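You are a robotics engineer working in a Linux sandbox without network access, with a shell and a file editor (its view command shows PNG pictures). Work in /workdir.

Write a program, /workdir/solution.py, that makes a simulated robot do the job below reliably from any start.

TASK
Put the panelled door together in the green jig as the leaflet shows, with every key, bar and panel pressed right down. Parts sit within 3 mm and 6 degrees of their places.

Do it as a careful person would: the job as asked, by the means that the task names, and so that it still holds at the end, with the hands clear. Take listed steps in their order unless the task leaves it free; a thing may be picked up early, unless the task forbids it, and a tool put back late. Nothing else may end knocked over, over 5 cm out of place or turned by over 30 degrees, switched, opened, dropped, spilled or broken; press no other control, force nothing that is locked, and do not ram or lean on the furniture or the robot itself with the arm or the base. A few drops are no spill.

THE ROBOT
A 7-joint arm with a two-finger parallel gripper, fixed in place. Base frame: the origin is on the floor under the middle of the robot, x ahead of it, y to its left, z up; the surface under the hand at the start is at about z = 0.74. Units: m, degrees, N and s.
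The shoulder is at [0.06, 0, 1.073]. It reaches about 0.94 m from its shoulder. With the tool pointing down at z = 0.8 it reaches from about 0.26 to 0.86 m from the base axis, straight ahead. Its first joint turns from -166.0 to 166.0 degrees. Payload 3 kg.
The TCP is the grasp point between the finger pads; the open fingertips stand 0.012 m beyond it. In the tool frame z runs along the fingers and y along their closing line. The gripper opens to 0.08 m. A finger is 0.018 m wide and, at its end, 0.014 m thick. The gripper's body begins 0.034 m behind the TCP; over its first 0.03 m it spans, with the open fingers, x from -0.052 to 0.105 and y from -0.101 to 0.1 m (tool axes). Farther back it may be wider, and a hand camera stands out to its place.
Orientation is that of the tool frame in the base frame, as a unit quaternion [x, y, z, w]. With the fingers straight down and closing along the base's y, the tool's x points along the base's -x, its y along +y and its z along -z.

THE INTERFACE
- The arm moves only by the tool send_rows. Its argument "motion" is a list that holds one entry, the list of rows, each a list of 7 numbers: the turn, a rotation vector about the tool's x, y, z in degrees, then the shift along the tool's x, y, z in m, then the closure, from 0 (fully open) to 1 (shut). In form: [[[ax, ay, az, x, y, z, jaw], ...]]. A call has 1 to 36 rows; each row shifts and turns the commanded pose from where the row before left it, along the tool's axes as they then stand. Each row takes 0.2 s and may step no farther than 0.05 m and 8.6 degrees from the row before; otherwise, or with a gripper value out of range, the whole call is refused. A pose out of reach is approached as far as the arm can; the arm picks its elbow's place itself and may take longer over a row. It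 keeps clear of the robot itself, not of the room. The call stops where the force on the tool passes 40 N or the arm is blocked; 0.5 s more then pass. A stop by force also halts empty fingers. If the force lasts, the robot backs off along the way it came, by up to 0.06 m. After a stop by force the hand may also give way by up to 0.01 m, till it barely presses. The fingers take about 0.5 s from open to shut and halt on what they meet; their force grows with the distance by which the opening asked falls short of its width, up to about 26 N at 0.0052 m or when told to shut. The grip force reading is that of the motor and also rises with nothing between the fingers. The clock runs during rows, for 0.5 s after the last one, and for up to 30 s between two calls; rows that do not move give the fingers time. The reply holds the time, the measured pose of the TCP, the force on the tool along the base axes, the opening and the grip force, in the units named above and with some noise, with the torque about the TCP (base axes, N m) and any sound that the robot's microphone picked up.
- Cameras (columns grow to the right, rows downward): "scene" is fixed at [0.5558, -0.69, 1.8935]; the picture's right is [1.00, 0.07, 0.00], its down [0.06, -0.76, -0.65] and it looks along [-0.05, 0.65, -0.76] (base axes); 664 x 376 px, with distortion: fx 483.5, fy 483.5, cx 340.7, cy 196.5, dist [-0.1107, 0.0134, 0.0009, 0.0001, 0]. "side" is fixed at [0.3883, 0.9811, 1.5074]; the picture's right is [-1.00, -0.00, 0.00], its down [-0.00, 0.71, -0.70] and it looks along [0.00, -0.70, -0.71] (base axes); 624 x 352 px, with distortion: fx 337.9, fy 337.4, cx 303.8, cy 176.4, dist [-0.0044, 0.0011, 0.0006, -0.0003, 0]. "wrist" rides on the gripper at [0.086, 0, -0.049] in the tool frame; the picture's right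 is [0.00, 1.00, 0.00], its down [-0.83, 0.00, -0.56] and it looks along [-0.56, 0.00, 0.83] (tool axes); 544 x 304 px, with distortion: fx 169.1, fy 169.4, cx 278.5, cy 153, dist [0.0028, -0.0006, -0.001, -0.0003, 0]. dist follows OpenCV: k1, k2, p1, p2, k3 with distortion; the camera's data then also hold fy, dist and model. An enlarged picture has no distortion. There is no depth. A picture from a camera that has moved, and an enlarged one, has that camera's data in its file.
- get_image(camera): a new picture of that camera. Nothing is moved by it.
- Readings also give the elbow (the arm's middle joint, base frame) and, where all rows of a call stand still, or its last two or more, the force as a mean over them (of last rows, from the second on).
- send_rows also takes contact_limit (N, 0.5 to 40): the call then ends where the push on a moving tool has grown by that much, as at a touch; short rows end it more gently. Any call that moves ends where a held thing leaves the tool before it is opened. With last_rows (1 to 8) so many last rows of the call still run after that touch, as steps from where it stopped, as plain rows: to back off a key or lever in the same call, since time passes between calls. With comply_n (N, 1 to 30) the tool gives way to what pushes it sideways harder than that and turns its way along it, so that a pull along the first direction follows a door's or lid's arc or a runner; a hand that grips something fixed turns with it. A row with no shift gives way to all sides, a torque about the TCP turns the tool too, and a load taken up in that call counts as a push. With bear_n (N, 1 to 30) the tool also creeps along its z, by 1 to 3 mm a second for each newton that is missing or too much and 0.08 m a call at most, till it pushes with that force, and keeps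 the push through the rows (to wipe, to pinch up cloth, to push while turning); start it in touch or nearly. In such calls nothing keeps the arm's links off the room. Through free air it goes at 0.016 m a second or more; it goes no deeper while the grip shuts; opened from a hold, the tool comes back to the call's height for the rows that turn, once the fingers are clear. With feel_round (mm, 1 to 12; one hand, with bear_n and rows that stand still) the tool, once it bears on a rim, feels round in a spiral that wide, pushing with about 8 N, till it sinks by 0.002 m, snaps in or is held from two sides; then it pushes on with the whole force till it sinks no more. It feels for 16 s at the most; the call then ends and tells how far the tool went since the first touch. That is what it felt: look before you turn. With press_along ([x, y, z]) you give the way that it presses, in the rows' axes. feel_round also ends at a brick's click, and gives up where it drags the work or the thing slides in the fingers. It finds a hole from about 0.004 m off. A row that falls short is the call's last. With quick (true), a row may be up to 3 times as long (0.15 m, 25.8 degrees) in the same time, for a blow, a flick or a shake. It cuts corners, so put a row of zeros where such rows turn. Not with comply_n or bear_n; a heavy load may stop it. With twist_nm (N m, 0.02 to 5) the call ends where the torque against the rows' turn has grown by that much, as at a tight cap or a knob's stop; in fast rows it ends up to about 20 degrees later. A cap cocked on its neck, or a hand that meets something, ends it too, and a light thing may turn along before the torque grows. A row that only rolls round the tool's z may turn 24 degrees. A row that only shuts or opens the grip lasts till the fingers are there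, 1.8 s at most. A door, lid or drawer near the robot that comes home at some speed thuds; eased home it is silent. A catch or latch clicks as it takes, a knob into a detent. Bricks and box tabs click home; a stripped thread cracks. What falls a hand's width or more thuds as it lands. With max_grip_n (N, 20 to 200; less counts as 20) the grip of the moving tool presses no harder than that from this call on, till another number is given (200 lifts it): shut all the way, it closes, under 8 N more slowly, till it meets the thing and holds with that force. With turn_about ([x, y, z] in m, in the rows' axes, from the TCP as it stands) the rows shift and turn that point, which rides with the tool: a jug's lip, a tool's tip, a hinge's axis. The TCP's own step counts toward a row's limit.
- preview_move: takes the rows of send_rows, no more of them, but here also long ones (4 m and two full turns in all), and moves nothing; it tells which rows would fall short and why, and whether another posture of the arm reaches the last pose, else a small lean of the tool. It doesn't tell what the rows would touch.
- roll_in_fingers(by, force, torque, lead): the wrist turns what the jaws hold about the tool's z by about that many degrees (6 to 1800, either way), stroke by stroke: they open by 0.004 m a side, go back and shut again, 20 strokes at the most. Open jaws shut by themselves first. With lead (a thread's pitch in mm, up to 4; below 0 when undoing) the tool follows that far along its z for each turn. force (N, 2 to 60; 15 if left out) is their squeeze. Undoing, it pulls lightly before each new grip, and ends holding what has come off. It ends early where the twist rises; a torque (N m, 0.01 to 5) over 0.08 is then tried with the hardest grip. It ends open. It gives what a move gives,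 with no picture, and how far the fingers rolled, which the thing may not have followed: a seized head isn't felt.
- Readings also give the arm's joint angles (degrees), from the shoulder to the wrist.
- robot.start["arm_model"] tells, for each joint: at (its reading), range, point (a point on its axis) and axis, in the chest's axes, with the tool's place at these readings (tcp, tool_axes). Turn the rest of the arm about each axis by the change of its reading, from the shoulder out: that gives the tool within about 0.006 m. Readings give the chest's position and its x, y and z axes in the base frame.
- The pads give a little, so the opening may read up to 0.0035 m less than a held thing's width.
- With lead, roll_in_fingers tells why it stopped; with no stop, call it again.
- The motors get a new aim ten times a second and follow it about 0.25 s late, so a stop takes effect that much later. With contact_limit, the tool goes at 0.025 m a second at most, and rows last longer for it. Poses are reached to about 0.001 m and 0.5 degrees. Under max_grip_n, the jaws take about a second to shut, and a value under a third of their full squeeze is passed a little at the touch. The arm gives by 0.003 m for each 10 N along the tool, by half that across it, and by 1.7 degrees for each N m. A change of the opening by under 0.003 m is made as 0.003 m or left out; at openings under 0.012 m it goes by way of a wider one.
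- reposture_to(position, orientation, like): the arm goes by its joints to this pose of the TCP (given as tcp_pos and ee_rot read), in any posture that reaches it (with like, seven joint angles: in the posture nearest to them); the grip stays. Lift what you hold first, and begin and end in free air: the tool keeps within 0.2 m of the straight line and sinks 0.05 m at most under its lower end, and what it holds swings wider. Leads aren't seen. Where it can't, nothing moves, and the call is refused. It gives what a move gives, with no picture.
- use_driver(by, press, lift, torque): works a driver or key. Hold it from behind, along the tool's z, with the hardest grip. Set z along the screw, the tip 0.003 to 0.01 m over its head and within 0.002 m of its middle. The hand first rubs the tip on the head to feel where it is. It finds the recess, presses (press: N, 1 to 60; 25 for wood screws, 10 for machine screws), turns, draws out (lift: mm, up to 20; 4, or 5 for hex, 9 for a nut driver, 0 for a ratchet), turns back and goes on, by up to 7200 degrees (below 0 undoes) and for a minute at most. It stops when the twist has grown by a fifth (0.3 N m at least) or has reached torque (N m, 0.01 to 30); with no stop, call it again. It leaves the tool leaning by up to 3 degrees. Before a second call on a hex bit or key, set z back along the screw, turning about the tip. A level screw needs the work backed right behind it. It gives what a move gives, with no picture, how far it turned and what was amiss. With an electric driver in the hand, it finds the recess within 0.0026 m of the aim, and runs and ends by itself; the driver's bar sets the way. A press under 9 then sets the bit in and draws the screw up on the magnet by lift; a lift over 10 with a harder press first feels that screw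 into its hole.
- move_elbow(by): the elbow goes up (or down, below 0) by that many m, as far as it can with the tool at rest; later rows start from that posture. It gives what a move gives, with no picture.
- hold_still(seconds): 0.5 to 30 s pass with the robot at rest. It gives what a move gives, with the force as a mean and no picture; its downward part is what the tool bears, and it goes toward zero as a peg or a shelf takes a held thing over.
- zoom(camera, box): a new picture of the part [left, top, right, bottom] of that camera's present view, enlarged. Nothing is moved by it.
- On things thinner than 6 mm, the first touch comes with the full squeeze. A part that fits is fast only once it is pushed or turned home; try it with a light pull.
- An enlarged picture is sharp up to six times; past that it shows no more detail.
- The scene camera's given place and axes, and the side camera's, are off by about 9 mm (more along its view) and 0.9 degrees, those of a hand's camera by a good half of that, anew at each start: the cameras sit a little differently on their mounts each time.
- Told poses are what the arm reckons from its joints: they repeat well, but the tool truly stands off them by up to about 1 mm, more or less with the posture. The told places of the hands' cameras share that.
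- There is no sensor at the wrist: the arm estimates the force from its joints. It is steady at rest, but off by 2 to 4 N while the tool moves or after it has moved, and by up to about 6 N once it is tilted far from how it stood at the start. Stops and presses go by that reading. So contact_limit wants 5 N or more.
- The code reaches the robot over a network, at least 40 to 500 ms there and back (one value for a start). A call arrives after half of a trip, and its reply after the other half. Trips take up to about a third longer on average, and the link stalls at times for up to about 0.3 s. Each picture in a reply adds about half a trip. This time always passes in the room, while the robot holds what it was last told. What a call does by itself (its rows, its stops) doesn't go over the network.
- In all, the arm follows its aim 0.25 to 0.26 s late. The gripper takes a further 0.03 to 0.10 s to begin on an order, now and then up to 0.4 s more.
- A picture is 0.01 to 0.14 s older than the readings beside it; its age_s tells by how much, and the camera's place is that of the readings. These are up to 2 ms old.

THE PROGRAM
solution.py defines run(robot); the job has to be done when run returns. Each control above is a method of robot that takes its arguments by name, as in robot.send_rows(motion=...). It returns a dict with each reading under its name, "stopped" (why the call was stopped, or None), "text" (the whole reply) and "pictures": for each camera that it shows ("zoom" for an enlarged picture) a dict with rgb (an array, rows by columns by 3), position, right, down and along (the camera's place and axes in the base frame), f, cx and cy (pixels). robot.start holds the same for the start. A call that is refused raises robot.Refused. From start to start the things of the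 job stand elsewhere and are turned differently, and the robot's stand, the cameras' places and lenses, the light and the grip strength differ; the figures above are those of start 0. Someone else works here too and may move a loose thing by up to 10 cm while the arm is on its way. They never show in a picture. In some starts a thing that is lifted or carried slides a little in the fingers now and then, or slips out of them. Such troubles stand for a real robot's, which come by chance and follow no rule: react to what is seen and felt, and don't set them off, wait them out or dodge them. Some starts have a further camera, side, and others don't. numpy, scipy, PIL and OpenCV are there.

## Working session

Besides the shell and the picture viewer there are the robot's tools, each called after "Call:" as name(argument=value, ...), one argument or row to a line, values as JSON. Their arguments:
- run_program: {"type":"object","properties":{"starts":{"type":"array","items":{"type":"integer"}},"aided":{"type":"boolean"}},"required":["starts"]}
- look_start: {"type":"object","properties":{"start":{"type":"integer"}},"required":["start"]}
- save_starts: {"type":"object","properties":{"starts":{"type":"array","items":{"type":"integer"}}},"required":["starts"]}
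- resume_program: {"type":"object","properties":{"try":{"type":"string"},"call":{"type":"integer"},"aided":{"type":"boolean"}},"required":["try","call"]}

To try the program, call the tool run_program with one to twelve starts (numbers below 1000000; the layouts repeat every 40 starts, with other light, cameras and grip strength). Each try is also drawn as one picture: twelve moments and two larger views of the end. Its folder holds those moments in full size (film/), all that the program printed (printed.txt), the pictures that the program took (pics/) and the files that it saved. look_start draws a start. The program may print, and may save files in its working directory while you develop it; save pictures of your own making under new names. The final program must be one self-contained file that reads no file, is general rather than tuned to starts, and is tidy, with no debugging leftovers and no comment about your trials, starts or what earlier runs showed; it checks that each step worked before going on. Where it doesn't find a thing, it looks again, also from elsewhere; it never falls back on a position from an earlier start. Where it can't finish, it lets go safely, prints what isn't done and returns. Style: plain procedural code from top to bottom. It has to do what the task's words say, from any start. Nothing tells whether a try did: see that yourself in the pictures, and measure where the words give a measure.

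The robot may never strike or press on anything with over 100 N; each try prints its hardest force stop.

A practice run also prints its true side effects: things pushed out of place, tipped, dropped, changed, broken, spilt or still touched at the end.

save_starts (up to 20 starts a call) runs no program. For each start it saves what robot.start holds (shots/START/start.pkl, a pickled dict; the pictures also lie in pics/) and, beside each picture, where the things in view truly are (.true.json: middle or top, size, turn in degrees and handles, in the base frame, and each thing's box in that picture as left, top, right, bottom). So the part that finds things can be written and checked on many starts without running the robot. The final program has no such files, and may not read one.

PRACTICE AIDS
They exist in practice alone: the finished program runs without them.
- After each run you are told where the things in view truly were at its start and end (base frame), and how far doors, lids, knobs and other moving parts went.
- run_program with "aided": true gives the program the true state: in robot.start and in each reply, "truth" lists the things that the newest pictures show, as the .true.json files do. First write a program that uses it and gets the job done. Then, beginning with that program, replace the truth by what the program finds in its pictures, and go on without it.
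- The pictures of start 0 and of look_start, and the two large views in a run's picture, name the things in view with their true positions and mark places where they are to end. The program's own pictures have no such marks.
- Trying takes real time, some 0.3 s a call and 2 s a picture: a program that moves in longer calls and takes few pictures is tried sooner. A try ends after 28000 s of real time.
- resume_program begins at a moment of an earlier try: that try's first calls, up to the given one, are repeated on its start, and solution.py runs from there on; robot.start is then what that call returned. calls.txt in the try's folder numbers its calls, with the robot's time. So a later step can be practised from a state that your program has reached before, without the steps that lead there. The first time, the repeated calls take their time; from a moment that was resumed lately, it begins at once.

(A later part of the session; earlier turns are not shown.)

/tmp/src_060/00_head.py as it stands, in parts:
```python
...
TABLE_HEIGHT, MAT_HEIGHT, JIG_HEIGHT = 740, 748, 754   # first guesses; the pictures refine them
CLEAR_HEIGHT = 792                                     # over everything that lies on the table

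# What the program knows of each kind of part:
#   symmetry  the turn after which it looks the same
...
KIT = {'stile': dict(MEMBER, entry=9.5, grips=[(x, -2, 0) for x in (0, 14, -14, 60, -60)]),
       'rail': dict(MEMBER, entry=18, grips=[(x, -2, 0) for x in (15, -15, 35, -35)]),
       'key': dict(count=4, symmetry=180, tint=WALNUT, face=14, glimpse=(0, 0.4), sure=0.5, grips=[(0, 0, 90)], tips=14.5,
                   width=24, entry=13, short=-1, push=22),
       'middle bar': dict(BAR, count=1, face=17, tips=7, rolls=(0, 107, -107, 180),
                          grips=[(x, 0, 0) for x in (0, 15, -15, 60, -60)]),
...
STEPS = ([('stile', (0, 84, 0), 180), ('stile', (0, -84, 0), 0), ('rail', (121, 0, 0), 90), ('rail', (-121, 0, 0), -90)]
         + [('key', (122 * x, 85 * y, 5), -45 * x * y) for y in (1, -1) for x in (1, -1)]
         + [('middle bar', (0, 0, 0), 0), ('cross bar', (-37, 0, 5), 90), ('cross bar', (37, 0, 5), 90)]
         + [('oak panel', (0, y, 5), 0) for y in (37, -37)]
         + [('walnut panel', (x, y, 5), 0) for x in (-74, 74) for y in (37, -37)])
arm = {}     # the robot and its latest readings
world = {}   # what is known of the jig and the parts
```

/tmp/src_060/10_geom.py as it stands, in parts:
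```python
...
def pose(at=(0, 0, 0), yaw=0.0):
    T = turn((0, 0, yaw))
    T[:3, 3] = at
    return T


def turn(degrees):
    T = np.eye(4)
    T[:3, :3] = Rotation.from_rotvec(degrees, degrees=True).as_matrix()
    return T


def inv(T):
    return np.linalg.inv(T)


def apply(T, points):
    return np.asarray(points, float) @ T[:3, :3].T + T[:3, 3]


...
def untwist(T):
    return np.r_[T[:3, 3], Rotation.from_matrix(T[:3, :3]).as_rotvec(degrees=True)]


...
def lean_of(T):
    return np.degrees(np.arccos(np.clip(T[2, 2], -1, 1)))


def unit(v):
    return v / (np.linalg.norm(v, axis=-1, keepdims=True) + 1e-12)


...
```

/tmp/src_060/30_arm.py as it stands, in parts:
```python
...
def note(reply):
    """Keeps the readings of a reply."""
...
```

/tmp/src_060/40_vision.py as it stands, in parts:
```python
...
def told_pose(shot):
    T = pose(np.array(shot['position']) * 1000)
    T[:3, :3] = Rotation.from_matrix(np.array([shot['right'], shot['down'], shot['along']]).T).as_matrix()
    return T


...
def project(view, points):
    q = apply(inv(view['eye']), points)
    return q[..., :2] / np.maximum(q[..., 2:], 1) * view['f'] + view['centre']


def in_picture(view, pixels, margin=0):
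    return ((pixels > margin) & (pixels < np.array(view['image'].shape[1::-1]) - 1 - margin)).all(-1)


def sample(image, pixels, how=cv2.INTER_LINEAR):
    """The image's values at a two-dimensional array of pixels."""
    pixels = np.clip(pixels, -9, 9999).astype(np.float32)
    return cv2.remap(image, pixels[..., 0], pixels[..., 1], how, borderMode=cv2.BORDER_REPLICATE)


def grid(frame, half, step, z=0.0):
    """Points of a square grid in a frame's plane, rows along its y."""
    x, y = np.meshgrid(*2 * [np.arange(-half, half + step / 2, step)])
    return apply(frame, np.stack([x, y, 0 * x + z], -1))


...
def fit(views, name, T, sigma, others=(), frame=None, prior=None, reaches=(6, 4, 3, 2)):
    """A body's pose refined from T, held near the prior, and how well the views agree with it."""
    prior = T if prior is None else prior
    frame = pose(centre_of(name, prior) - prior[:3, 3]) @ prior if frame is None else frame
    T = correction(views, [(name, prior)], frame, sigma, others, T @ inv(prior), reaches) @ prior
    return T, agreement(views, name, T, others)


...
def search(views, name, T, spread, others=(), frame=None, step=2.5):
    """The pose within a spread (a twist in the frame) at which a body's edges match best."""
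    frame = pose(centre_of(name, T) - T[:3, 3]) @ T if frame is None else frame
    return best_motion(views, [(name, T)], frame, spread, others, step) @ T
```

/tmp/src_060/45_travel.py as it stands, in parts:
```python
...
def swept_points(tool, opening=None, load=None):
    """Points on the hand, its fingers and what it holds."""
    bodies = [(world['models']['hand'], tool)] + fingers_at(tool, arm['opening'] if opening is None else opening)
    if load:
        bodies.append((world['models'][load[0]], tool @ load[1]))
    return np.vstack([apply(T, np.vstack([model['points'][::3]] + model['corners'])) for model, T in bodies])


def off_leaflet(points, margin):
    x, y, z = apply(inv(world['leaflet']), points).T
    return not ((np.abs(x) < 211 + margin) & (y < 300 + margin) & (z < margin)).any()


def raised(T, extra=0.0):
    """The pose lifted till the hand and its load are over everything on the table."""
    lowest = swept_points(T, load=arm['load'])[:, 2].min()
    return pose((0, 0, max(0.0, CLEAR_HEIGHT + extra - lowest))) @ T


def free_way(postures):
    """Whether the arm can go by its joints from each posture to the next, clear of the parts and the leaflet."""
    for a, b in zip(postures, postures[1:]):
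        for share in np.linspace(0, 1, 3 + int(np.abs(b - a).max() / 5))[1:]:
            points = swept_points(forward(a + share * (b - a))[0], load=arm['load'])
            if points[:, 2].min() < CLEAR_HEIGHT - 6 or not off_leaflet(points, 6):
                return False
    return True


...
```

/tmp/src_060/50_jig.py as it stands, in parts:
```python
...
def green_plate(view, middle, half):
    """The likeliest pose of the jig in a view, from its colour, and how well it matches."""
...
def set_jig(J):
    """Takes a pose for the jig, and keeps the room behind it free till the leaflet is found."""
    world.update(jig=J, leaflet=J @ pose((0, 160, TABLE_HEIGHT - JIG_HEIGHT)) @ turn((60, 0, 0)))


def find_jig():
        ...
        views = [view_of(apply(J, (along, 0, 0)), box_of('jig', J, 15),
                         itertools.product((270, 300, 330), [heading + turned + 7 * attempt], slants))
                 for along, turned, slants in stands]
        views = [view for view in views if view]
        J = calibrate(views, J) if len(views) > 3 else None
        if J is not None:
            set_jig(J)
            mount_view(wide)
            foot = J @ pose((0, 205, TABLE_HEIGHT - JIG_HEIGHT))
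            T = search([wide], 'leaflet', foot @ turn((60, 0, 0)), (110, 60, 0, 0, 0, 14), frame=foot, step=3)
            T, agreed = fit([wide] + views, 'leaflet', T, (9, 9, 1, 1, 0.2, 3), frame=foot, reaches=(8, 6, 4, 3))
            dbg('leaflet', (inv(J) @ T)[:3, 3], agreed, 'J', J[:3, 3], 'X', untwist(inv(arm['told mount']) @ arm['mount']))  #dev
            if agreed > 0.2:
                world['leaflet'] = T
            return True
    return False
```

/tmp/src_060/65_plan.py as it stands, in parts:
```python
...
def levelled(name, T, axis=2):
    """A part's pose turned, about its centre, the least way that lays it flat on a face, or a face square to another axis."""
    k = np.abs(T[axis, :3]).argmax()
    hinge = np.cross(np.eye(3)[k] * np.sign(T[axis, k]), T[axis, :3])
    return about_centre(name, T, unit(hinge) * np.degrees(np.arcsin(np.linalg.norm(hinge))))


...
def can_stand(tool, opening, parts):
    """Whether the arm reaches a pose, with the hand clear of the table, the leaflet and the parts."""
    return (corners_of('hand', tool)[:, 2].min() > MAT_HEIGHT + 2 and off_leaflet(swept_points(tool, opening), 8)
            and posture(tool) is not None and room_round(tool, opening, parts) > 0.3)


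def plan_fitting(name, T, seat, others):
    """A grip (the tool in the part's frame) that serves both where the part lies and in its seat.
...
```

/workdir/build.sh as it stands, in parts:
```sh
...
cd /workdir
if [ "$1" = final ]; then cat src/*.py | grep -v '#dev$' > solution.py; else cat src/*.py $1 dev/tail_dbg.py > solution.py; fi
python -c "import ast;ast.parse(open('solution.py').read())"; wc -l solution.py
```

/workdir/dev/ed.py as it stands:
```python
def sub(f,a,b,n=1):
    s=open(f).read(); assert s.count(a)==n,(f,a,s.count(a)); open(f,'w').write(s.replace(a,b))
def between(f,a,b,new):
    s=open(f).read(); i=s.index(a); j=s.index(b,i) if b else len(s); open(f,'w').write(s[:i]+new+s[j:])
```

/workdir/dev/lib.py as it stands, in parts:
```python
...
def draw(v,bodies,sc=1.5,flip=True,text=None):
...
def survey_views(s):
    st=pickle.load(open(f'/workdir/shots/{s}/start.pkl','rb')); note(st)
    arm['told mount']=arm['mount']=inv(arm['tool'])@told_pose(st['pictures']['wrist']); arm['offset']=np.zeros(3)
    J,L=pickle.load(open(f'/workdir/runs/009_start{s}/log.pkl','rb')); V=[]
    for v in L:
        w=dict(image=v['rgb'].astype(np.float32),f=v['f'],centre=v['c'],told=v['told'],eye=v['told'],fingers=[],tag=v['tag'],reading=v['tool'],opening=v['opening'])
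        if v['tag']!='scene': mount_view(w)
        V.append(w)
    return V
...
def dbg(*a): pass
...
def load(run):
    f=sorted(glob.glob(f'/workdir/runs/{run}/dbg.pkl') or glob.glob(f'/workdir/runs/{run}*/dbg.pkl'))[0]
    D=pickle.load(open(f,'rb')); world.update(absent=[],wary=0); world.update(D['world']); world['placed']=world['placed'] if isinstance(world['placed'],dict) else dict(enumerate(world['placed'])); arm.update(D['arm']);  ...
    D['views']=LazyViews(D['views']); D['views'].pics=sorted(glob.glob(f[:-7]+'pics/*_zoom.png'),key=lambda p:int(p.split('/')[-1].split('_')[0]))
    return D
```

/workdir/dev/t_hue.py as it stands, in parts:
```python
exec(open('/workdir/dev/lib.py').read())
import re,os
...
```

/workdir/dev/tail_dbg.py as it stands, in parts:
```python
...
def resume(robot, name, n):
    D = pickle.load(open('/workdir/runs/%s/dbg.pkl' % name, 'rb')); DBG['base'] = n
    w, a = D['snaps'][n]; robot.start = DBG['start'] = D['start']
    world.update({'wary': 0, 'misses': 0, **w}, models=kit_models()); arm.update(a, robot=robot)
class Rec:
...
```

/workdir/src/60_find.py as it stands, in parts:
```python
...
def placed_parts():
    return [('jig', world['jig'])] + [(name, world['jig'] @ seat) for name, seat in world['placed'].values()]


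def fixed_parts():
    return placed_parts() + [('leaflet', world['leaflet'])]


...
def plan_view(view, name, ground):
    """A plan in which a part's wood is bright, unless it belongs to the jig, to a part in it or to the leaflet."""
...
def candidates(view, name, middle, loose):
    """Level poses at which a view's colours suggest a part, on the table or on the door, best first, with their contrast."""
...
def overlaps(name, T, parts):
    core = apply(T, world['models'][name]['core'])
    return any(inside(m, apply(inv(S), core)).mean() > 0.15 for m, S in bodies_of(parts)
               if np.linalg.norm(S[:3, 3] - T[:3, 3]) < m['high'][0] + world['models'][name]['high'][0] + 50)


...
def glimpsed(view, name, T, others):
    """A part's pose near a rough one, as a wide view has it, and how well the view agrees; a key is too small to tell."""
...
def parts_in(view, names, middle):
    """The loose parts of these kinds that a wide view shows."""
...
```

View /tmp/a.png

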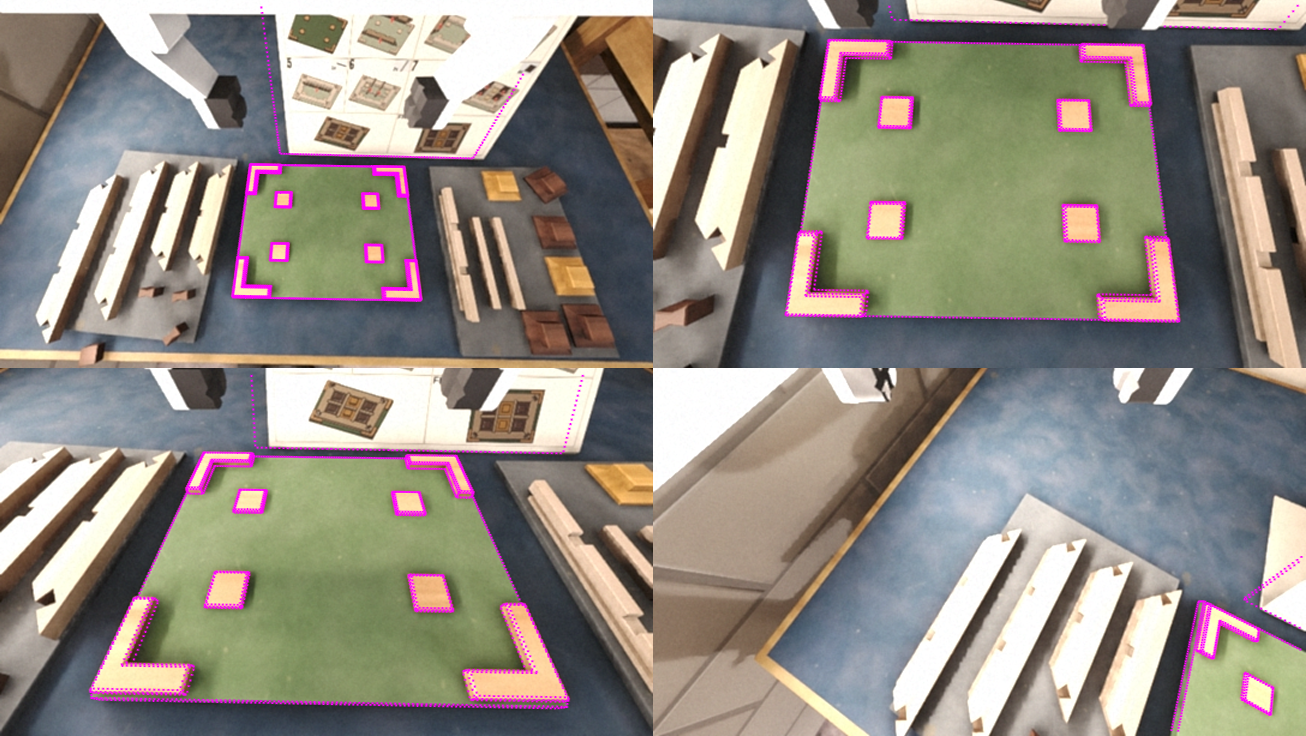

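```bash
cd /workdir && export OMP_NUM_THREADS=1 && ls shots | tr '\n' ' ' && cat > /tmp/t.py <<'EOF'
exec(open('/workdir/dev/lib.py').read())
import os
ims=[]
for s in range(40):
    f=f'/workdir/shots/{s}/start.pkl'
    if not os.path.exists(f): continue
    st=pickle.load(open(f,'rb')); p=st['pictures']['scene']
    K=np.array([[p['f'],0,p['cx']],[0,p['f'],p['cy']],[0,0,1]]); im=cv2.undistort(p['rgb'],K,np.array(p.get('dist',[0]*5),float))
    v=dict(image=im.astype(np.float32),f=p['f'],centre=np.array([p['cx'],p['cy']])-.5,eye=told_pose(p),fingers=[])
    J,m=green_plate(v,(400,0),800)
    g=grid(J@pose((0,100,0)),900,7,-14)[50:-50]; px=project(v,g)
    o=(sample(v['image'],px)*in_picture(v,px)[...,None])[::-1].astype(np.uint8)[...,::-1].copy()
    for x in (-600,600): cv2.line(o,(int((x+900)/7),0),(int((x+900)/7),8),(0,0,255),1); cv2.line(o,(int((x+900)/7),o.shape[0]-8),(int((x+900)/7),999),(0,0,255),1)
    cv2.putText(o,str(s),(2,14),0,0.5,(0,255,255),1); ims.append(o)
while len(ims)%5: ims.append(0*ims[0])
cv2.imwrite('/tmp/a.png',np.vstack([np.hstack(ims[k:k+5]) for k in range(0,len(ims),5)]))
EOF
python /tmp/t.py
```

```text
0 1 10 11 12 13 14 15 16 17 18 19 2 20 21 22 23 24 25 26 27 28 29 3 30 31 32 33 34 35 36 37 38 39 4 5 6 7 8 9 
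```

View /tmp/a.png

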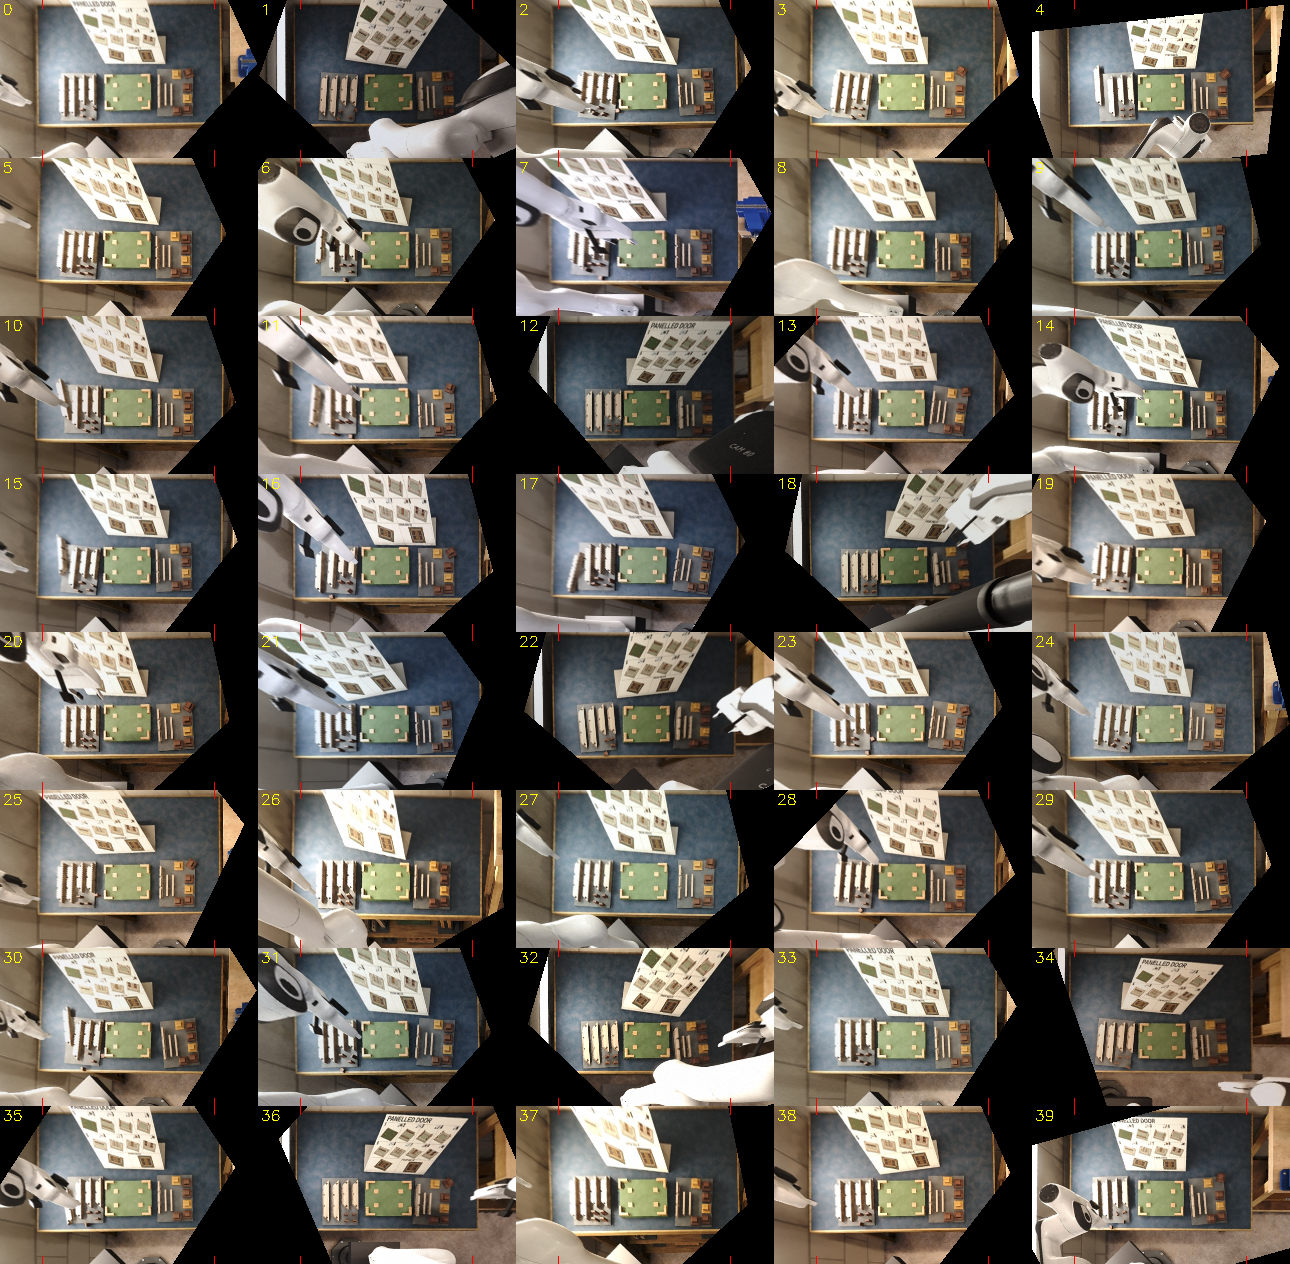

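```bash
cd /workdir && export OMP_NUM_THREADS=1 && cat > dev/t_leaf.py <<'EOF'
exec(open('/workdir/dev/lib.py').read())
import re
done={}
for f in sorted(glob.glob('/workdir/runs/0[3-9]*/dbg.pkl'),reverse=True):
    run=f.split('/')[-2]; s=int(run.split('start')[1])%40
    m=re.search(r'\|v(\d+) leaflet',open(f[:-7]+'dbg.txt').read())
    if s in done or not m or s%2!=int(sys.argv[1]): continue
    D=load(run); done[s]=run
    J=D['snaps'][min(D['snaps'])][0]['jig']; n=int(m.group(1))
    V=[D['views'][k] for k in range(n+1) if 'reading' in D['views'][k]]; wide,views=V[0],V[1:]
    foot = J @ pose((0, 200, TABLE_HEIGHT - JIG_HEIGHT)); t0=time.time()
    T = search([wide], 'leaflet', foot @ turn((60, 0, 0)), (170, 70, 0, 0, 0, 14), frame=foot, step=3)
    T, agreed = fit([wide] + views, 'leaflet', T, (9, 9, 1, 1, 0.2, 3), frame=foot, reaches=(8, 6, 4, 3))
    note(D['start']); arm['load']=None; x0=apply(inv(J),swept_points(arm['tool']))
    ext=[]
    for k,a,o in D['log']:
        if k=='reposture_to' and not isinstance(o,str) and not o['stopped']:
            note(o); ext.append(apply(inv(J),swept_points(arm['tool'])))
    ext=np.vstack(ext)
    print(s,run,'%.2f'%agreed,untwist(inv(J)@T)[[0,1,3,5]].round(1),'old',(inv(J)@world['leaflet'])[:2,3].round(),'start x',x0[:,0].min().round(),x0[:,0].max().round(),'used x',ext[:,0].min().round(),ext[:,0].max().round(),'y',ext[:,1].max().round(),'%.0fs'%(time.time()-t0),flush=True)
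    if agreed<0.5: cv2.imwrite(f'/tmp/leaf{s}.png',draw(wide,[('leaflet',T)],1.2,text=run))
EOF
rm -f /tmp/leaf*.png; (python dev/t_leaf.py 0 > /tmp/s1.txt & python dev/t_leaf.py 1 > /tmp/s2.txt; wait); cat /tmp/s1.txt /tmp/s2.txt | sort -n; ls /tmp/leaf*
```

```text
0 050_start0 0.85 [ 47.6 205.7  61.1  -1. ] old [ 48. 206.] start x -487.0 -227.0 used x -559.0 534.0 y 322.0 0s
1 050_start1 0.82 [-81.4 204.7  60.6  -7.9] old [-82. 205.] start x 174.0 377.0 used x -587.0 544.0 y 271.0 0s
2 059_start2 0.77 [ 14.3 216.8  60.6  -5.1] old [ 14. 217.] start x -103.0 157.0 used x -631.0 582.0 y 307.0 0s
3 060_start3 0.78 [-34.2 206.8  60.8   0.1] old [-34. 207.] start x -332.0 -72.0 used x -558.0 538.0 y 247.0 0s
4 050_start4 0.77 [ 28.2 169.6  59.7  -0.2] old [ 28. 170.] start x -9.0 250.0 used x -584.0 552.0 y 264.0 0s
5 050_start5 0.67 [ -5.  204.7  60.1  -4.2] old [ -5. 205.] start x -205.0 54.0 used x -543.0 525.0 y 290.0 0s
6 059_start6 0.59 [-61.7 202.4  60.   -7.1] old [-62. 202.] start x -94.0 166.0 used x -561.0 539.0 y 253.0 0s
7 059_start7 0.71 [-58.7 199.2  60.5   1.7] old [-58. 199.] start x 123.0 325.0 used x -600.0 555.0 y 245.0 0s
8 060_start8 0.69 [ 19.1 213.   60.3   2. ] old [ 19. 213.] start x -470.0 -268.0 used x -564.0 564.0 y 235.0 0s
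9 050_start9 0.35 [ 23.6 198.8  60.    3. ] old [ 14. 198.] start x -157.0 102.0 used x -544.0 587.0 y 302.0 0s
10 059_start10 0.68 [ -5.4 217.1  60.7  -7.6] old [ -5. 217.] start x -208.0 51.0 used x -556.0 531.0 y 204.0 0s
11 060_start11 0.79 [-71.  176.5  60.3  -0.6] old [-71. 179.] start x 35.0 294.0 used x -612.0 557.0 y 238.0 0s
12 050_start12 0.92 [ 79.  170.5  60.5  -0.3] old [ 79. 170.] start x 103.0 363.0 used x -520.0 555.0 y 321.0 0s
13 059_start13 0.66 [ 29.6 200.   60.2   1.4] old [ 30. 200.] start x -194.0 66.0 used x -550.0 557.0 y 257.0 0s
14 059_start14 0.84 [ 44.8 179.2  60.7  -6.5] old [ 45. 179.] start x -41.0 161.0 used x -575.0 552.0 y 215.0 0s
15 059_start15 0.38 [ 68.4 213.4  60.   -2.5] old [ 60. 213.] start x -456.0 -197.0 used x -591.0 529.0 y 275.0 0s
16 060_start16 0.47 [136.7 153.6  58.9  -0.4] old [108. 153.] start x -102.0 158.0 used x -678.0 481.0 y 277.0 0s
17 060_start17 0.72 [-16.  203.6  60.5  -0.6] old [-16. 204.] start x -401.0 -199.0 used x -613.0 558.0 y 212.0 0s
18 060_start18 0.88 [ 89.2 190.5  61.1  -4.8] old [ 89. 191.] start x -89.0 171.0 used x -518.0 545.0 y 285.0 0s
19 060_start19 0.82 [ 25.7 203.7  60.7   3.9] old [ 26. 204.] start x -216.0 44.0 used x -551.0 548.0 y 204.0 0s
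20 060_start20 0.92 [-82.8 207.7  61.   -2.5] old [-83. 208.] start x -72.0 130.0 used x -541.0 558.0 y 241.0 0s
21 060_start21 0.82 [-64.9 208.2  60.7   9.7] old [-65. 208.] start x -22.0 238.0 used x -540.0 544.0 y 246.0 0s
22 060_start22 0.71 [  9.8 212.1  60.2   5.7] old [ 10. 212.] start x 66.0 326.0 used x -553.0 543.0 y 248.0 0s
23 060_start23 0.68 [-30.5 204.2  60.6   0.3] old [-30. 204.] start x -112.0 148.0 used x -572.0 571.0 y 319.0 0s
24 060_start24 0.61 [  2.1 217.2  60.5  -5.2] old [  2. 217.] start x -342.0 -83.0 used x -528.0 534.0 y 257.0 0s
25 048_start25 0.65 [-23.4 215.3  60.5   1.5] old [-23. 215.] start x -386.0 -127.0 used x -567.0 471.0 y 188.0 0s
28 039_start68 0.93 [ 78.7 185.8  60.8  -6.3] old [ 79. 186.] start x -32.0 228.0 used x -544.0 226.0 y 187.0 0s
33 040_start73 0.86 [109.4 173.3  60.7  -0.4] old [109. 173.] start x -551.0 -291.0 used x -207.0 218.0 y 178.0 0s
/tmp/leaf15.png
/tmp/leaf16.png
/tmp/leaf9.png
```

```bash
cd /workdir && python -c "
import cv2,numpy as np
a=[cv2.imread(f'/tmp/leaf{s}.png')[:230] for s in (9,15,16)]
cv2.imwrite('/tmp/a.png',np.vstack([np.hstack(a[:2]),np.hstack([a[2],0*a[2]])]))"
```

```text
(no output)
```

View /tmp/a.png

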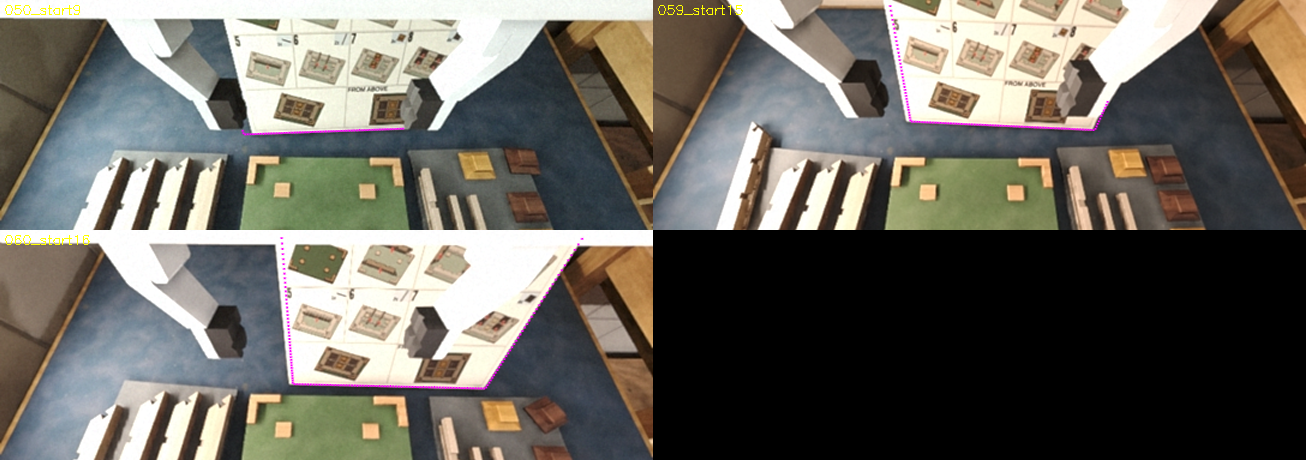

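```bash
cd /workdir && export OMP_NUM_THREADS=1 && cat > /tmp/e.py <<'EOF'
exec(open('dev/ed.py').read())
f = 'src/45_travel.py'
between(f, 'def off_leaflet(', 'def raised(', '''def in_free_space(points, margin):
    """Whether points stay off the leaflet by a margin, and over the table, which has walls beside and behind it."""
    x, y, z = apply(inv(world['leaflet']), points).T
    along, back, _ = apply(inv(world['table']), points).T
    at_leaflet = (np.abs(x) < 220 + margin) & (y < 300 + margin) & (z < margin)
    return not (at_leaflet | (np.abs(along) > TABLE_REACH[0]) | (back > TABLE_REACH[1])).any()


''')
sub(f, "not off_leaflet(points, 6)", "not in_free_space(points, 6)")
sub(f, "clear of the parts and the leaflet.", "clear of the parts and the room.")
sub('src/65_plan.py', "off_leaflet(swept_points(tool, opening), 8)", "in_free_space(swept_points(tool, opening), 2.5)")
sub('src/65_plan.py', "with the hand clear of the table, the leaflet and the parts.", "with the hand clear of the room and the parts.")
sub('src/00_head.py', "# over everything that lies on the table\n", "# over everything that lies on the table\nTABLE_REACH = (625, 450)                               # how far beside and behind the jig the hand may go\n")
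f = 'src/50_jig.py'
sub(f, "world.update(jig=J, leaflet=J @ pose((0, 160, TABLE_HEIGHT - JIG_HEIGHT)) @ turn((60, 0, 0)))", "world.update(jig=J, table=J, leaflet=J @ pose((0, 155, TABLE_HEIGHT - JIG_HEIGHT)) @ turn((60, 0, 0)))")
between(f, "            foot = J @ pose((0, 205", "            T, agreed = fit([wide] + views", '''            foot = J @ pose((0, 200, TABLE_HEIGHT - JIG_HEIGHT))
            T = foot @ turn((60, 0, 0))
            for spread in ((170, 70, 0, 0, 0, 14), (25, 6, 0, 0, 0, 2)):
                T = search([wide], 'leaflet', T, spread, frame=foot, step=3)
''')
sub('dev/lib.py', "world.update(absent=[],wary=0); world.update(D['world']);", "world.update(absent=[],wary=0,misses=0,table=D['world']['jig']); world.update(D['world']);")
sub('dev/tail_dbg.py', "{'wary': 0, 'misses': 0, **w}", "{'wary': 0, 'misses': 0, 'table': w['jig'], **w}")
sub('dev/t_leaf.py', "    T, agreed = fit(", "    T = search([wide], 'leaflet', T, (25, 6, 0, 0, 0, 2), frame=foot, step=3)\n    T, agreed = fit(")
EOF
python /tmp/e.py; grep -n off_leaflet src/*.py; rm -f /tmp/leaf*.png; (python dev/t_leaf.py 0 > /tmp/s1.txt & python dev/t_leaf.py 1 > /tmp/s2.txt; wait); cat /tmp/s1.txt /tmp/s2.txt | sort -n | awk '{printf "%s:%s ", $1,$3} END{print ""}'; grep -hE '^(9|15|16) ' /tmp/s1.txt /tmp/s2.txt | cut -c1-70
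cat > /tmp/t.py <<'EOF'
exec(open('/workdir/dev/lib.py').read())
D=load('060_start16'); J=world['jig']
V=[D['views'][k] for k in range(9) if 'reading' in D['views'][k]]; wide,views=V[0],V[1:]
foot = J @ pose((0, 200, TABLE_HEIGHT - JIG_HEIGHT)); T = foot @ turn((60, 0, 0))
for spread in ((170, 70, 0, 0, 0, 14), (25, 6, 0, 0, 0, 2)): T = search([wide], 'leaflet', T, spread, frame=foot, step=3)
T, agreed = fit([wide] + views, 'leaflet', T, (9, 9, 1, 1, 0.2, 3), frame=foot, reaches=(8, 6, 4, 3))
world['leaflet']=T; world['placed']={}
loose=[]
for vn,kinds in ((9,list(KIT)[:3]),(1,list(KIT)[3:])):
    v=D['views'][vn]; world['absent']=[]; loose+=parts_in(v,kinds,apply(J,(-360 if vn==9 else 360,0,0)))
for step,(name,at,yaw) in enumerate(STEPS):
    c=[p for p in loose if p[0]==name]
    if not c: print(step,name,'none seen'); continue
    p=c[0]; loose=[q for q in loose if q is not p]; P=levelled(name,p[1])
    plan=plan_fitting(name,P,pose(at,yaw),placed_parts()+loose)
    gap=lambda tool:(lambda q:q[np.abs(q[:,0])<220,2].min(initial=99))(apply(inv(T),swept_points(tool,50)))
    print(step,name,(inv(J)@P)[:2,3].round(), plan and ('%.1f %.1f'%(gap(P@plan[0]),gap(J@plan[3]@plan[0]))))
    world['placed'][step]=(name,pose(at,yaw))
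EOF
python /tmp/t.py
```

```text
0:0.85 1:0.82 2:0.77 3:0.78 4:0.76 5:0.68 6:0.59 7:0.66 8:0.69 9:0.76 10:0.70 11:0.86 12:0.92 13:0.66 14:0.84 15:0.84 16:0.89 17:0.72 18:0.88 19:0.82 20:0.91 21:0.82 22:0.71 23:0.68 24:0.58 25:0.66 28:0.93 33:0.86 
16 060_start16 0.89 [128.1 152.3  60.6  -0.5] old [108. 153.] start x 
15 059_start15 0.84 [ 59.8 212.7  61.1  -2.4] old [ 60. 213.] start x 
9 050_start9 0.76 [ 43.9 199.3  60.4   3. ] old [ 14. 198.] start x -1
0 stile [-447.  -48.] 99.0 2.8
1 stile [-361.  -16.] 99.0 99.0
2 rail [-222.   17.] 99.0 99.0
3 rail [-290.   22.] 99.0 99.0
4 key [-241. -173.] 99.0 2.5
5 key [-239. -119.] 99.0 4.5
6 key [-294. -115.] 99.0 99.0
7 key [-374. -195.] 99.0 99.0
8 middle bar [233. -49.] None
9 cross bar [277. -57.] None
10 cross bar [316. -56.] None
11 oak panel [430. -80.] 99.0 92.1
12 oak panel [355.  87.] 40.8 99.0
13 walnut panel [446.  90.] None
14 walnut panel [ 431. -155.] 99.0 99.0
15 walnut panel [ 358. -168.] 99.0 91.3
16 walnut panel [428. -18.] 99.0 99.0
```

```bash
cd /workdir && grep -E 'DROP|LOST|=====|STOP|BAR S|BAR R' runs/060_start8/dbg.txt | tail -22 | cut -c1-120; echo; awk '/===== 14 /{f=1} f' runs/060_start8/dbg.txt | grep -vE 'rated|steer' | head -70 | cut -c1-150
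```

```text
17|v8 ===== 0 stile
53|v16 ===== 1 stile
67|v19 DROP stile [ 14.58 -97.97  43.07] 104.54
108|v29 ===== 2 rail
163|v45 ===== 3 rail
177|v48 DROP rail [-89.07   6.38  42.93] 72.20
222|v58 ===== 4 key
285|v76 ===== 5 key
299|v79 DROP key [-208.11   12.62   43.47] 123.07
343|v89 ===== 6 key
357|v92 DROP key [129.99 -88.77  42.68] 121.15
406|v106 ===== 7 key
445|v114 ===== 8 middle bar
461|v118 DROP middle bar [-19.76  -2.07  42.85] 48.06
527|v129 ===== 9 cross bar
563|v143 DROP cross bar [21.55  1.97 42.65] 112.85
666|v166 ===== 10 cross bar
727|v174 ===== 11 oak panel
757|v181 ===== 12 oak panel
790|v188 ===== 13 walnut panel
823|v195 ===== 14 walnut panel
837|v198 DROP walnut panel [-74.29 -37.38  45.13] 96.72

823|v195 ===== 14 walnut panel
823|v195 -- call 822
827|v197 examine walnut panel [ 460.43 -528.59  746.85] 0.28 0.79 moved 0.96
827|v197 off [ 32.83 513.46  11.86]
827|v197 plan fit [  0.    0.   24.5   0.  180.    0. ] (34, 10)
830|v198 last look [ 460.36 -528.66  746.84] 0.23 0.87
833|v198 feel 11.75 short 0.06 [0.1 0.  0.7] None
834|v198 grip 33.00 [-0.06 -0.27 -0.76 -0.23  0.11  0.13] [-0.6 -0.4  0.9]
834|v198 roomiest [-0.04 -0.07 -0.07]
837|v198 DROP walnut panel [-74.29 -37.38  45.13] 96.72
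838|v198 -- call 837
842|v200 examine walnut panel [427.13 -15.99 767.8 ] 0.49 0.40 moved 3.86
846|v202 examine walnut panel [426.53 -14.79 758.1 ] 13.24 0.24 moved 10.16
854|v206 examine walnut panel [ 535.42 -526.95  746.8 ] 0.31 0.80 moved 1.30
854|v206 off [107.82 511.82  11.96]
854|v206 plan fit [  0.    0.   24.5   0.  180.    0. ] (34, 10)
857|v207 last look [ 535.38 -527.08  746.69] 0.31 0.74
860|v207 feel 11.77 short 0.61 [ 1.7 -0.5  1.5] None
861|v207 grip 33.00 [-0.07 -0.16 -0.31  0.   -0.11  0.33] [ 1.7 -0.3  1.5]
861|v207 roomiest [-0.04 -0.07 -0.07]
865|v208 load [0.36 0.93 0.94] [-0.28  0.07 -1.56  0.44 -0.15 -1.06]
866|v208 feel 41.06 short -0.25 [ 0.6 -1.   0.6] None
867|v208 feel 6.50 short 1.65 [-0.2 -0.2  1.9] stopped in row 6: the force on the tool 
872|v209 -- call 871
876|v211 examine walnut panel [415.69  25.38 759.4 ] 10.98 0.00 moved 18.13
882|v214 examine walnut panel [416.03  23.31 758.49] 7.58 0.00 moved 19.11
886|v216 examine walnut panel [393.28 -49.98 774.5 ] 14.48 0.81 moved 1.23
886|v216 off [42.51 36.18 23.82]
886|v216 plan fit [  0.     0.    24.5  127.28 127.28  -0.  ] (34, 10)
889|v217 last look [393.3 -50.  774.9] 13.65 0.41
892|v217 feel 23.03 short 0.39 [0.5 0.5 1.8] None
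893|v217 grip 33.00 [-0.05 -0.66 -0.35 -0.    0.14  0.32] [0.  1.1 1.2]
893|v217 roomiest [-0.07  0.04 -0.07]
895|v217 REFUSED reposture_to it found no way there; nothing moved
896|v217 REFUSED reposture_to it found no way there; nothing moved
900|v218 load [0.79 0.81 0.86] [-0.63  0.15 -0.82 -0.59  0.17  0.92]
902|v219 load [0.84 0.85 0.86] [ 0.09 -0.06 -0.13 -0.15  0.04 -0.03]
902|v219 door [-2.3   4.04 -0.02  0.   -0.    0.  ]
905|v220 load [0.85 0.85 0.86] [-0.   -0.07 -0.14  0.05  0.04 -0.28]
905|v220 off [ 0.69  0.27 20.24]
908|v221 jig 0.07 [4.94 5.76 1.64]
908|v221 jig 0.08 [12.02 15.04 -3.2 ]
908|v221 parts [0.07 0.14 0.06 0.15 0.   0.   0.02 0.17 0.1  0.03 0.1  0.18 0.13 0.06] [0, 1, 2, 3, 8, 9, 10]
908|v221 roomiest [-0.1  -0.05 -0.  ]
910|v222 load [0.88 0.88 0.88] [ 0.   -0.02 -0.   -0.06  0.01 -0.15]
912|v223 load [0.88 0.88 0.88] [ 0.   -0.02 -0.06  0.05  0.03 -0.16]
912|v223 door [-2.34  1.3   0.06  0.    0.    0.  ]
915|v224 load [0.89 0.89 0.89] [ 0.01  0.01 -0.05  0.05  0.02 -0.04]
915|v224 off [ 0.51  0.36 19.93]
918|v225 jig 0.08 [4.96 5.51 1.67]
918|v225 jig 0.11 [ 5.46 29.54  2.11]
918|v225 parts [0.09 0.12 0.06 0.14 0.   0.   0.02 0.15 0.1  0.02 0.1  0.18 0.13 0.07] [0, 1, 2, 3, 8, 9, 10]
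918|v225 roomiest [-0.1  -0.05 -0.  ]
920|v226 load [0.88 0.88 0.88] [-0.02  0.    0.03 -0.02 -0.02 -0.  ]
922|v227 load [0.87 0.86 0.86] [ 0.02 -0.   -0.01  0.01  0.01 -0.04]
922|v227 door [-2.35  2.58  0.11  0.    0.    0.  ]
925|v228 load [0.87 0.88 0.87] [-0.01  0.02 -0.01  0.02  0.03 -0.04]
925|v228 off [ 0.09  0.27 20.08]
928|v229 jig 0.09 [-4.89  5.58  1.59]
928|v229 jig 0.13 [ 6.61 29.52  2.12]
928|v229 parts [0.11 0.14 0.08 0.15 0.   0.01 0.02 0.15 0.1  0.04 0.06 0.18 0.14 0.08] [0, 1, 2, 3, 8, 9, 10]
930|v230 load [0.85 0.85 0.85] [-0.05  0.02  0.01 -0.04  0.03 -0.01]
931|v230 feel 40.64 short -0.22 [0.4 1.1 2.9] None
932|v230 feel 6.50 short 2.68 [0.6 1.  2.5] stopped in row 6: the force on the tool 
939|v232 -- call 936
943|v234 examine walnut panel [ 409.25 -421.31  746.91] 0.28 0.77 moved 1.00
943|v234 off [ 19.   405.71  11.78]
943|v234 plan fit [  0.    0.   24.5   0.  180.    0. ] (34, 10)
946|v235 last look [ 409.16 -421.27  747.06] 0.21 0.85
949|v235 feel 11.66 short 0.24 [-0.7  0.1  2.7] None
```

```bash
cd /workdir && export OMP_NUM_THREADS=1 && cat > /tmp/t.py <<'EOF'
exec(open('/workdir/dev/lib.py').read())
D=load('060_start8'); J=D['snaps'][822][0]['jig']; arm['load']=None
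last=None
for i,(k,a,o) in enumerate(D['log']):
    if 832<=i<=875 or 892<=i<=900:
        if isinstance(o,str): print(i+1,k,'REFUSED',np.array(a['like']).round()); continue
        t=o.get('truth') or []; t=t['things'] if isinstance(t,dict) else t
        st=[apply(inv(J),np.array(x['centre'])*1000).round().tolist() for x in t if 'middle bar' in x['name']]
        pn=[apply(inv(J),np.array(x['centre'])*1000).round().tolist() for x in t if 'walnut' in x['name'] and x['centre'][2]>0.772]
        s=''
        if 'tcp_pos' in o and k!='zoom': s='%s %s F%s %s'%(apply(inv(J),np.array(o['tcp_pos'])*1000).round(),np.array(o['joint angles']).round(),np.array(o['contact_force']).round(),str(o['stopped'])[:40])
        if k!='zoom' or st!=last: print(i+1,k[:6],s,st,pn)
        last=st
EOF
python /tmp/t.py | cut -c1-200
```

```text
833 send_r [439.  -6.  18.] [-53.  45.  -0.  99.   0.  36. -54.] F[0. 0. 1.] None [[0.0, 1.0, 9.0]] []
834 send_r [439.  -5.  19.] [-53.  45.  -0.  99.   0.  37. -54.] F[-1. -0.  1.] None [[0.0, 1.0, 9.0]] []
835 send_r [439.  -6.  68.] [-53.  39.  -0. 100.   0.  41. -54.] F[1. 1. 0.] None [[0.0, 1.0, 9.0]] [[439.0, -5.0, 55.0]]
836 repost [ 4. 20. 70.] [-13.  12.   0. 149.  -1.  20. -12.] F[ 0. -0. -0.] None [[0.0, 1.0, 9.0]] [[4.0, 21.0, 57.0]]
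837 send_r [-74. -37.  70.] [ -8.   4.   6. 162.  -2.  14. -15.] F[ 1. -1.  0.] None [[0.0, 1.0, 9.0]] [[3.0, 17.0, 35.0]]
838 send_r [-74. -37.  85.] [ -8.   1.   6. 162.  -0.  17. -16.] F[ 1. -0. -1.] None [[0.0, 1.0, 9.0]] [[3.0, 17.0, 35.0]]
839 repost [-61. -21. 113.] [-10.  -3.   6. 160.  -2.  22.  35.] F[-2. -0. -0.] None [[0.0, 1.0, 9.0]] [[3.0, 17.0, 35.0]]
841 repost [-85. -20. 113.] [ -4.  -3.   3. 160.   3.  22. -36.] F[-0. -0.  0.] None [[0.0, 1.0, 9.0]] [[3.0, 17.0, 35.0]]
843 repost [-89. -24. 110.] [ -3.  -3.   3. 160.   4.  21. -51.] F[-1. -0.  0.] None [[0.0, 1.0, 9.0]] [[3.0, 17.0, 35.0]]
845 repost [-65. -20. 109.] [ -8.  -2.   4. 160.  -1.  21.  20.] F[-1.  0.  1.] None [[0.0, 1.0, 9.0]] [[3.0, 17.0, 35.0]]
847 repost [-75. -14. 345.] [ -2. -17.   0. 130.   0.  85.   0.] F[-1. -1.  1.] None [[0.0, 1.0, 9.0]] [[3.0, 17.0, 35.0]]
849 repost [378.   7. 350.] [-48.  26.  -2.  75.   0.  97.  -0.] F[-2.  1.  0.] None [[0.0, 1.0, 9.0]] [[3.0, 17.0, 35.0]]
851 repost [457.  72.  90.] [-47.  46.  -2.  84.   0.  48.  34.] F[-1. -0.  1.] None [[0.0, 1.0, 9.0]] [[3.0, 17.0, 35.0]]
853 repost [442.  90.  91.] [-47.  46.  -0.  83.   1.  49. -35.] F[-2. -1.  1.] None [[0.0, 1.0, 9.0]] [[3.0, 17.0, 35.0]]
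855 send_r [442.  90.  91.] [-47.  46.  -0.  83.   1.  49. -35.] F[-2. -1.  1.] None [[0.0, 1.0, 9.0]] [[3.0, 17.0, 35.0]]
856 repost [437.  70.  50.] [-48.  48.   0.  86.   0.  45. -49.] F[ 0. -0.  1.] None [[0.0, 1.0, 9.0]] [[3.0, 17.0, 35.0]]
858 send_r [437.  70.  32.] [-48.  50.  -0.  86.   0.  44. -49.] F[-1.  0.  2.] None [[0.0, 1.0, 9.0]] [[3.0, 17.0, 35.0]]
859 send_r [437.  70.  29.] [-48.  50.  -0.  86.   0.  44. -49.] F[ 0. -0.  1.] None [[0.0, 1.0, 9.0]] [[3.0, 17.0, 35.0]]
860 send_r [438.  70.  18.] [-48.  52.  -0.  85.   0.  43. -49.] F[ 2. -0.  2.] None [[0.0, 1.0, 9.0]] [[3.0, 17.0, 35.0]]
861 send_r [438.  70.  18.] [-48.  52.  -0.  85.   0.  43. -49.] F[ 2. -0.  2.] None [[0.0, 1.0, 9.0]] [[3.0, 17.0, 35.0]]
862 send_r [437.  70.  63.] [-48.  47.  -0.  87.   0.  46. -49.] F[ 0.  0. -1.] None [[0.0, 1.0, 9.0]] [[3.0, 17.0, 35.0], [438.0, 70.0, 50.0]]
863 repost [-74. -36.  66.] [ -4.   5.   1. 161.  -2.  13.  -1.] F[ 7. -4.  5.] None [[-38.0, -82.0, 9.0]] [[-39.0, -78.0, 35.0], [-74.0, -34.0, 53.0]]
864 repost [-457.   -2.   63.] [ 42.  25.   1. 128.  -0.  28.  42.] F[-1. -0.  1.] None [[-38.0, -82.0, 9.0]] [[-39.0, -74.0, 32.0], [-458.0, -1.0, 50.0]]
866 send_r [-458.   -3.   22.] [ 42.  30.   0. 127.  -0.  23.  42.] F[ 1. -1.  1.] None [[-38.0, -82.0, 9.0]] [[-39.0, -74.0, 32.0]]
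867 send_r [-458.   -3.   17.] [ 42.  31.   0. 126.  -0.  22.  42.] F[-0. -0.  2.] stopped in row 6: the force on the tool  [[-38.0, -82.0, 9.0]] [[-39.0, -74.0, 32.0]]
868 send_r [-458.   -3.   17.] [ 42.  31.   0. 126.  -0.  22.  42.] F[ 0. -1.  2.] None [[-38.0, -82.0, 9.0]] [[-39.0, -74.0, 32.0]]
869 send_r [-458.   -3.   32.] [ 42.  29.   1. 127.  -0.  24.  42.] F[ 1.  1. -2.] None [[-38.0, -82.0, 9.0]] [[-39.0, -74.0, 32.0]]
870 send_r [-458.   -3.   50.] [ 42.  26.   1. 128.  -0.  26.  42.] F[-0.  0. -2.] None [[-38.0, -82.0, 9.0]] [[-39.0, -74.0, 32.0]]
871 repost [-74. -13. 355.] [ -2. -17.  -0. 129.   0.  86.   0.] F[-0.  1.  2.] None [[-38.0, -82.0, 9.0]] [[-39.0, -74.0, 32.0]]
873 repost [-103.  -30.  119.] [ -3.  -6.   5. 162.  -1.  22.  35.] F[-0. -1.  2.] None [[-38.0, -82.0, 9.0]] [[-39.0, -74.0, 32.0]]
875 repost [-127.  -32.  120.] [  6.  -6.  -0. 162.   3.  22. -36.] F[-0. -1.  0.] None [[-38.0, -82.0, 9.0]] [[-39.0, -74.0, 32.0]]
893 send_r [-39. -78.  45.] [-14.  14.  14. 150. 140.  -4. -54.] F[0. 1. 1.] None [[-38.0, -82.0, 9.0]] [[-39.0, -74.0, 32.0]]
894 send_r [-39. -78.  70.] [-37.  11.  37. 151. 136.  -9. -51.] F[-0.  1. -1.] None [[-38.0, -82.0, 9.0]] [[-38.0, -74.0, 56.0]]
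895 reposture_to REFUSED [ -2.   6.   0. 161.  -0.  13.  -2.]
896 reposture_to REFUSED [-20.   9.  19. 156.  68.   2. -27.]
897 repost [-10. -38.  74.] [-26.  10.  26. 153. 102.  -3. -38.] F[-1. -0. -2.] None [[-38.0, -82.0, 9.0]] [[-9.0, -33.0, 61.0]]
898 repost [-20.  -9.  77.] [-20.   9.  20. 156.  70.   2. -28.] F[-2. -1. -1.] None [[-38.0, -82.0, 9.0]] [[-21.0, -4.0, 64.0]]
899 repost [-74. -38.  64.] [ -1.   6.  -1. 161.   1.  13.  -3.] F[ 0. -1.  1.] None [[-38.0, -82.0, 9.0]] [[-74.0, -36.0, 50.0]]
901 send_r [-74. -37.  49.] [  0.   9.  -2. 161.  -2.  10.  -1.] F[-1.  0.  4.] None [[-38.0, -82.0, 9.0]] [[-74.0, -36.0, 35.0]]
```

```bash
cd /workdir && export OMP_NUM_THREADS=1 && cat > /tmp/t.py <<'EOF'
exec(open('/workdir/dev/lib.py').read())
ims=[]
for run,call,vn,name in (('060_start8',837,203,'walnut panel'),):
    D=load(run); n=min(k for k in D['snaps'] if k>=call); world.update(D['snaps'][n][0]); world['absent']=[]
    v=D['views'][vn]; e=v['eye']; w=e[:3,:3]@unit(np.array([0,-.2,1])); mid=e[:3,3]+w*(754-e[2,3])/w[2]
    C=list(itertools.islice(candidates(v,name,mid,[]),12)); G=[]
    for T,c in C:
        S,a=glimpsed(v,name,T,fixed_parts()); G.append((name,S))
        print(run,(inv(world['jig'])@T)[:3,3],round(lean_of(T)),'c %.2f'%c,'a %.2f'%a,(inv(world['jig'])@S)[:3,3],round(lean_of(S)),overlaps(name,T,fixed_parts()),overlaps(name,S,fixed_parts()))
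    ims.append(draw(v,[],1.2))
    for t in ((3,-3,0),(2.4,-3,0),(1.5,-2.5,0)):
        KIT[name]['tint']=t
        p=plan_view(v,name,grid(pose((*mid[:2],752)),250,1.37)); ims.append(cv2.resize(cv2.cvtColor(np.uint8(np.clip(p[::-1]*150+100,0,255)),cv2.COLOR_GRAY2BGR),(ims[0].shape[0],)*2))
cv2.imwrite('/tmp/a.png',np.hstack(ims))
EOF
python /tmp/t.py
```

```text
060_start8 [-76.6  -37.73  17.51] 1 c 0.32 a 0.32 [-75.18 -35.98  17.9 ] 17 False False
060_start8 [-87.97 -37.73  17.61] 1 c 0.29 a 0.44 [-80.8  -37.18  17.18] 1 False False
060_start8 [-82.04  39.65  18.  ] 0 c 0.25 a 0.57 [-74.21  33.77  17.51] 0 True True
060_start8 [123.01 -90.18  18.42] 15 c 0.24 a 0.30 [121.31 -87.71  19.59] 15 False False
060_start8 [-91.3  -58.41  20.9 ] 14 c 0.21 a 0.14 [-88.79 -55.23  19.99] 14 False False
060_start8 [123.17  87.82  16.24] 10 c 0.21 a 0.35 [123.33  87.68  16.37] 10 False False
```

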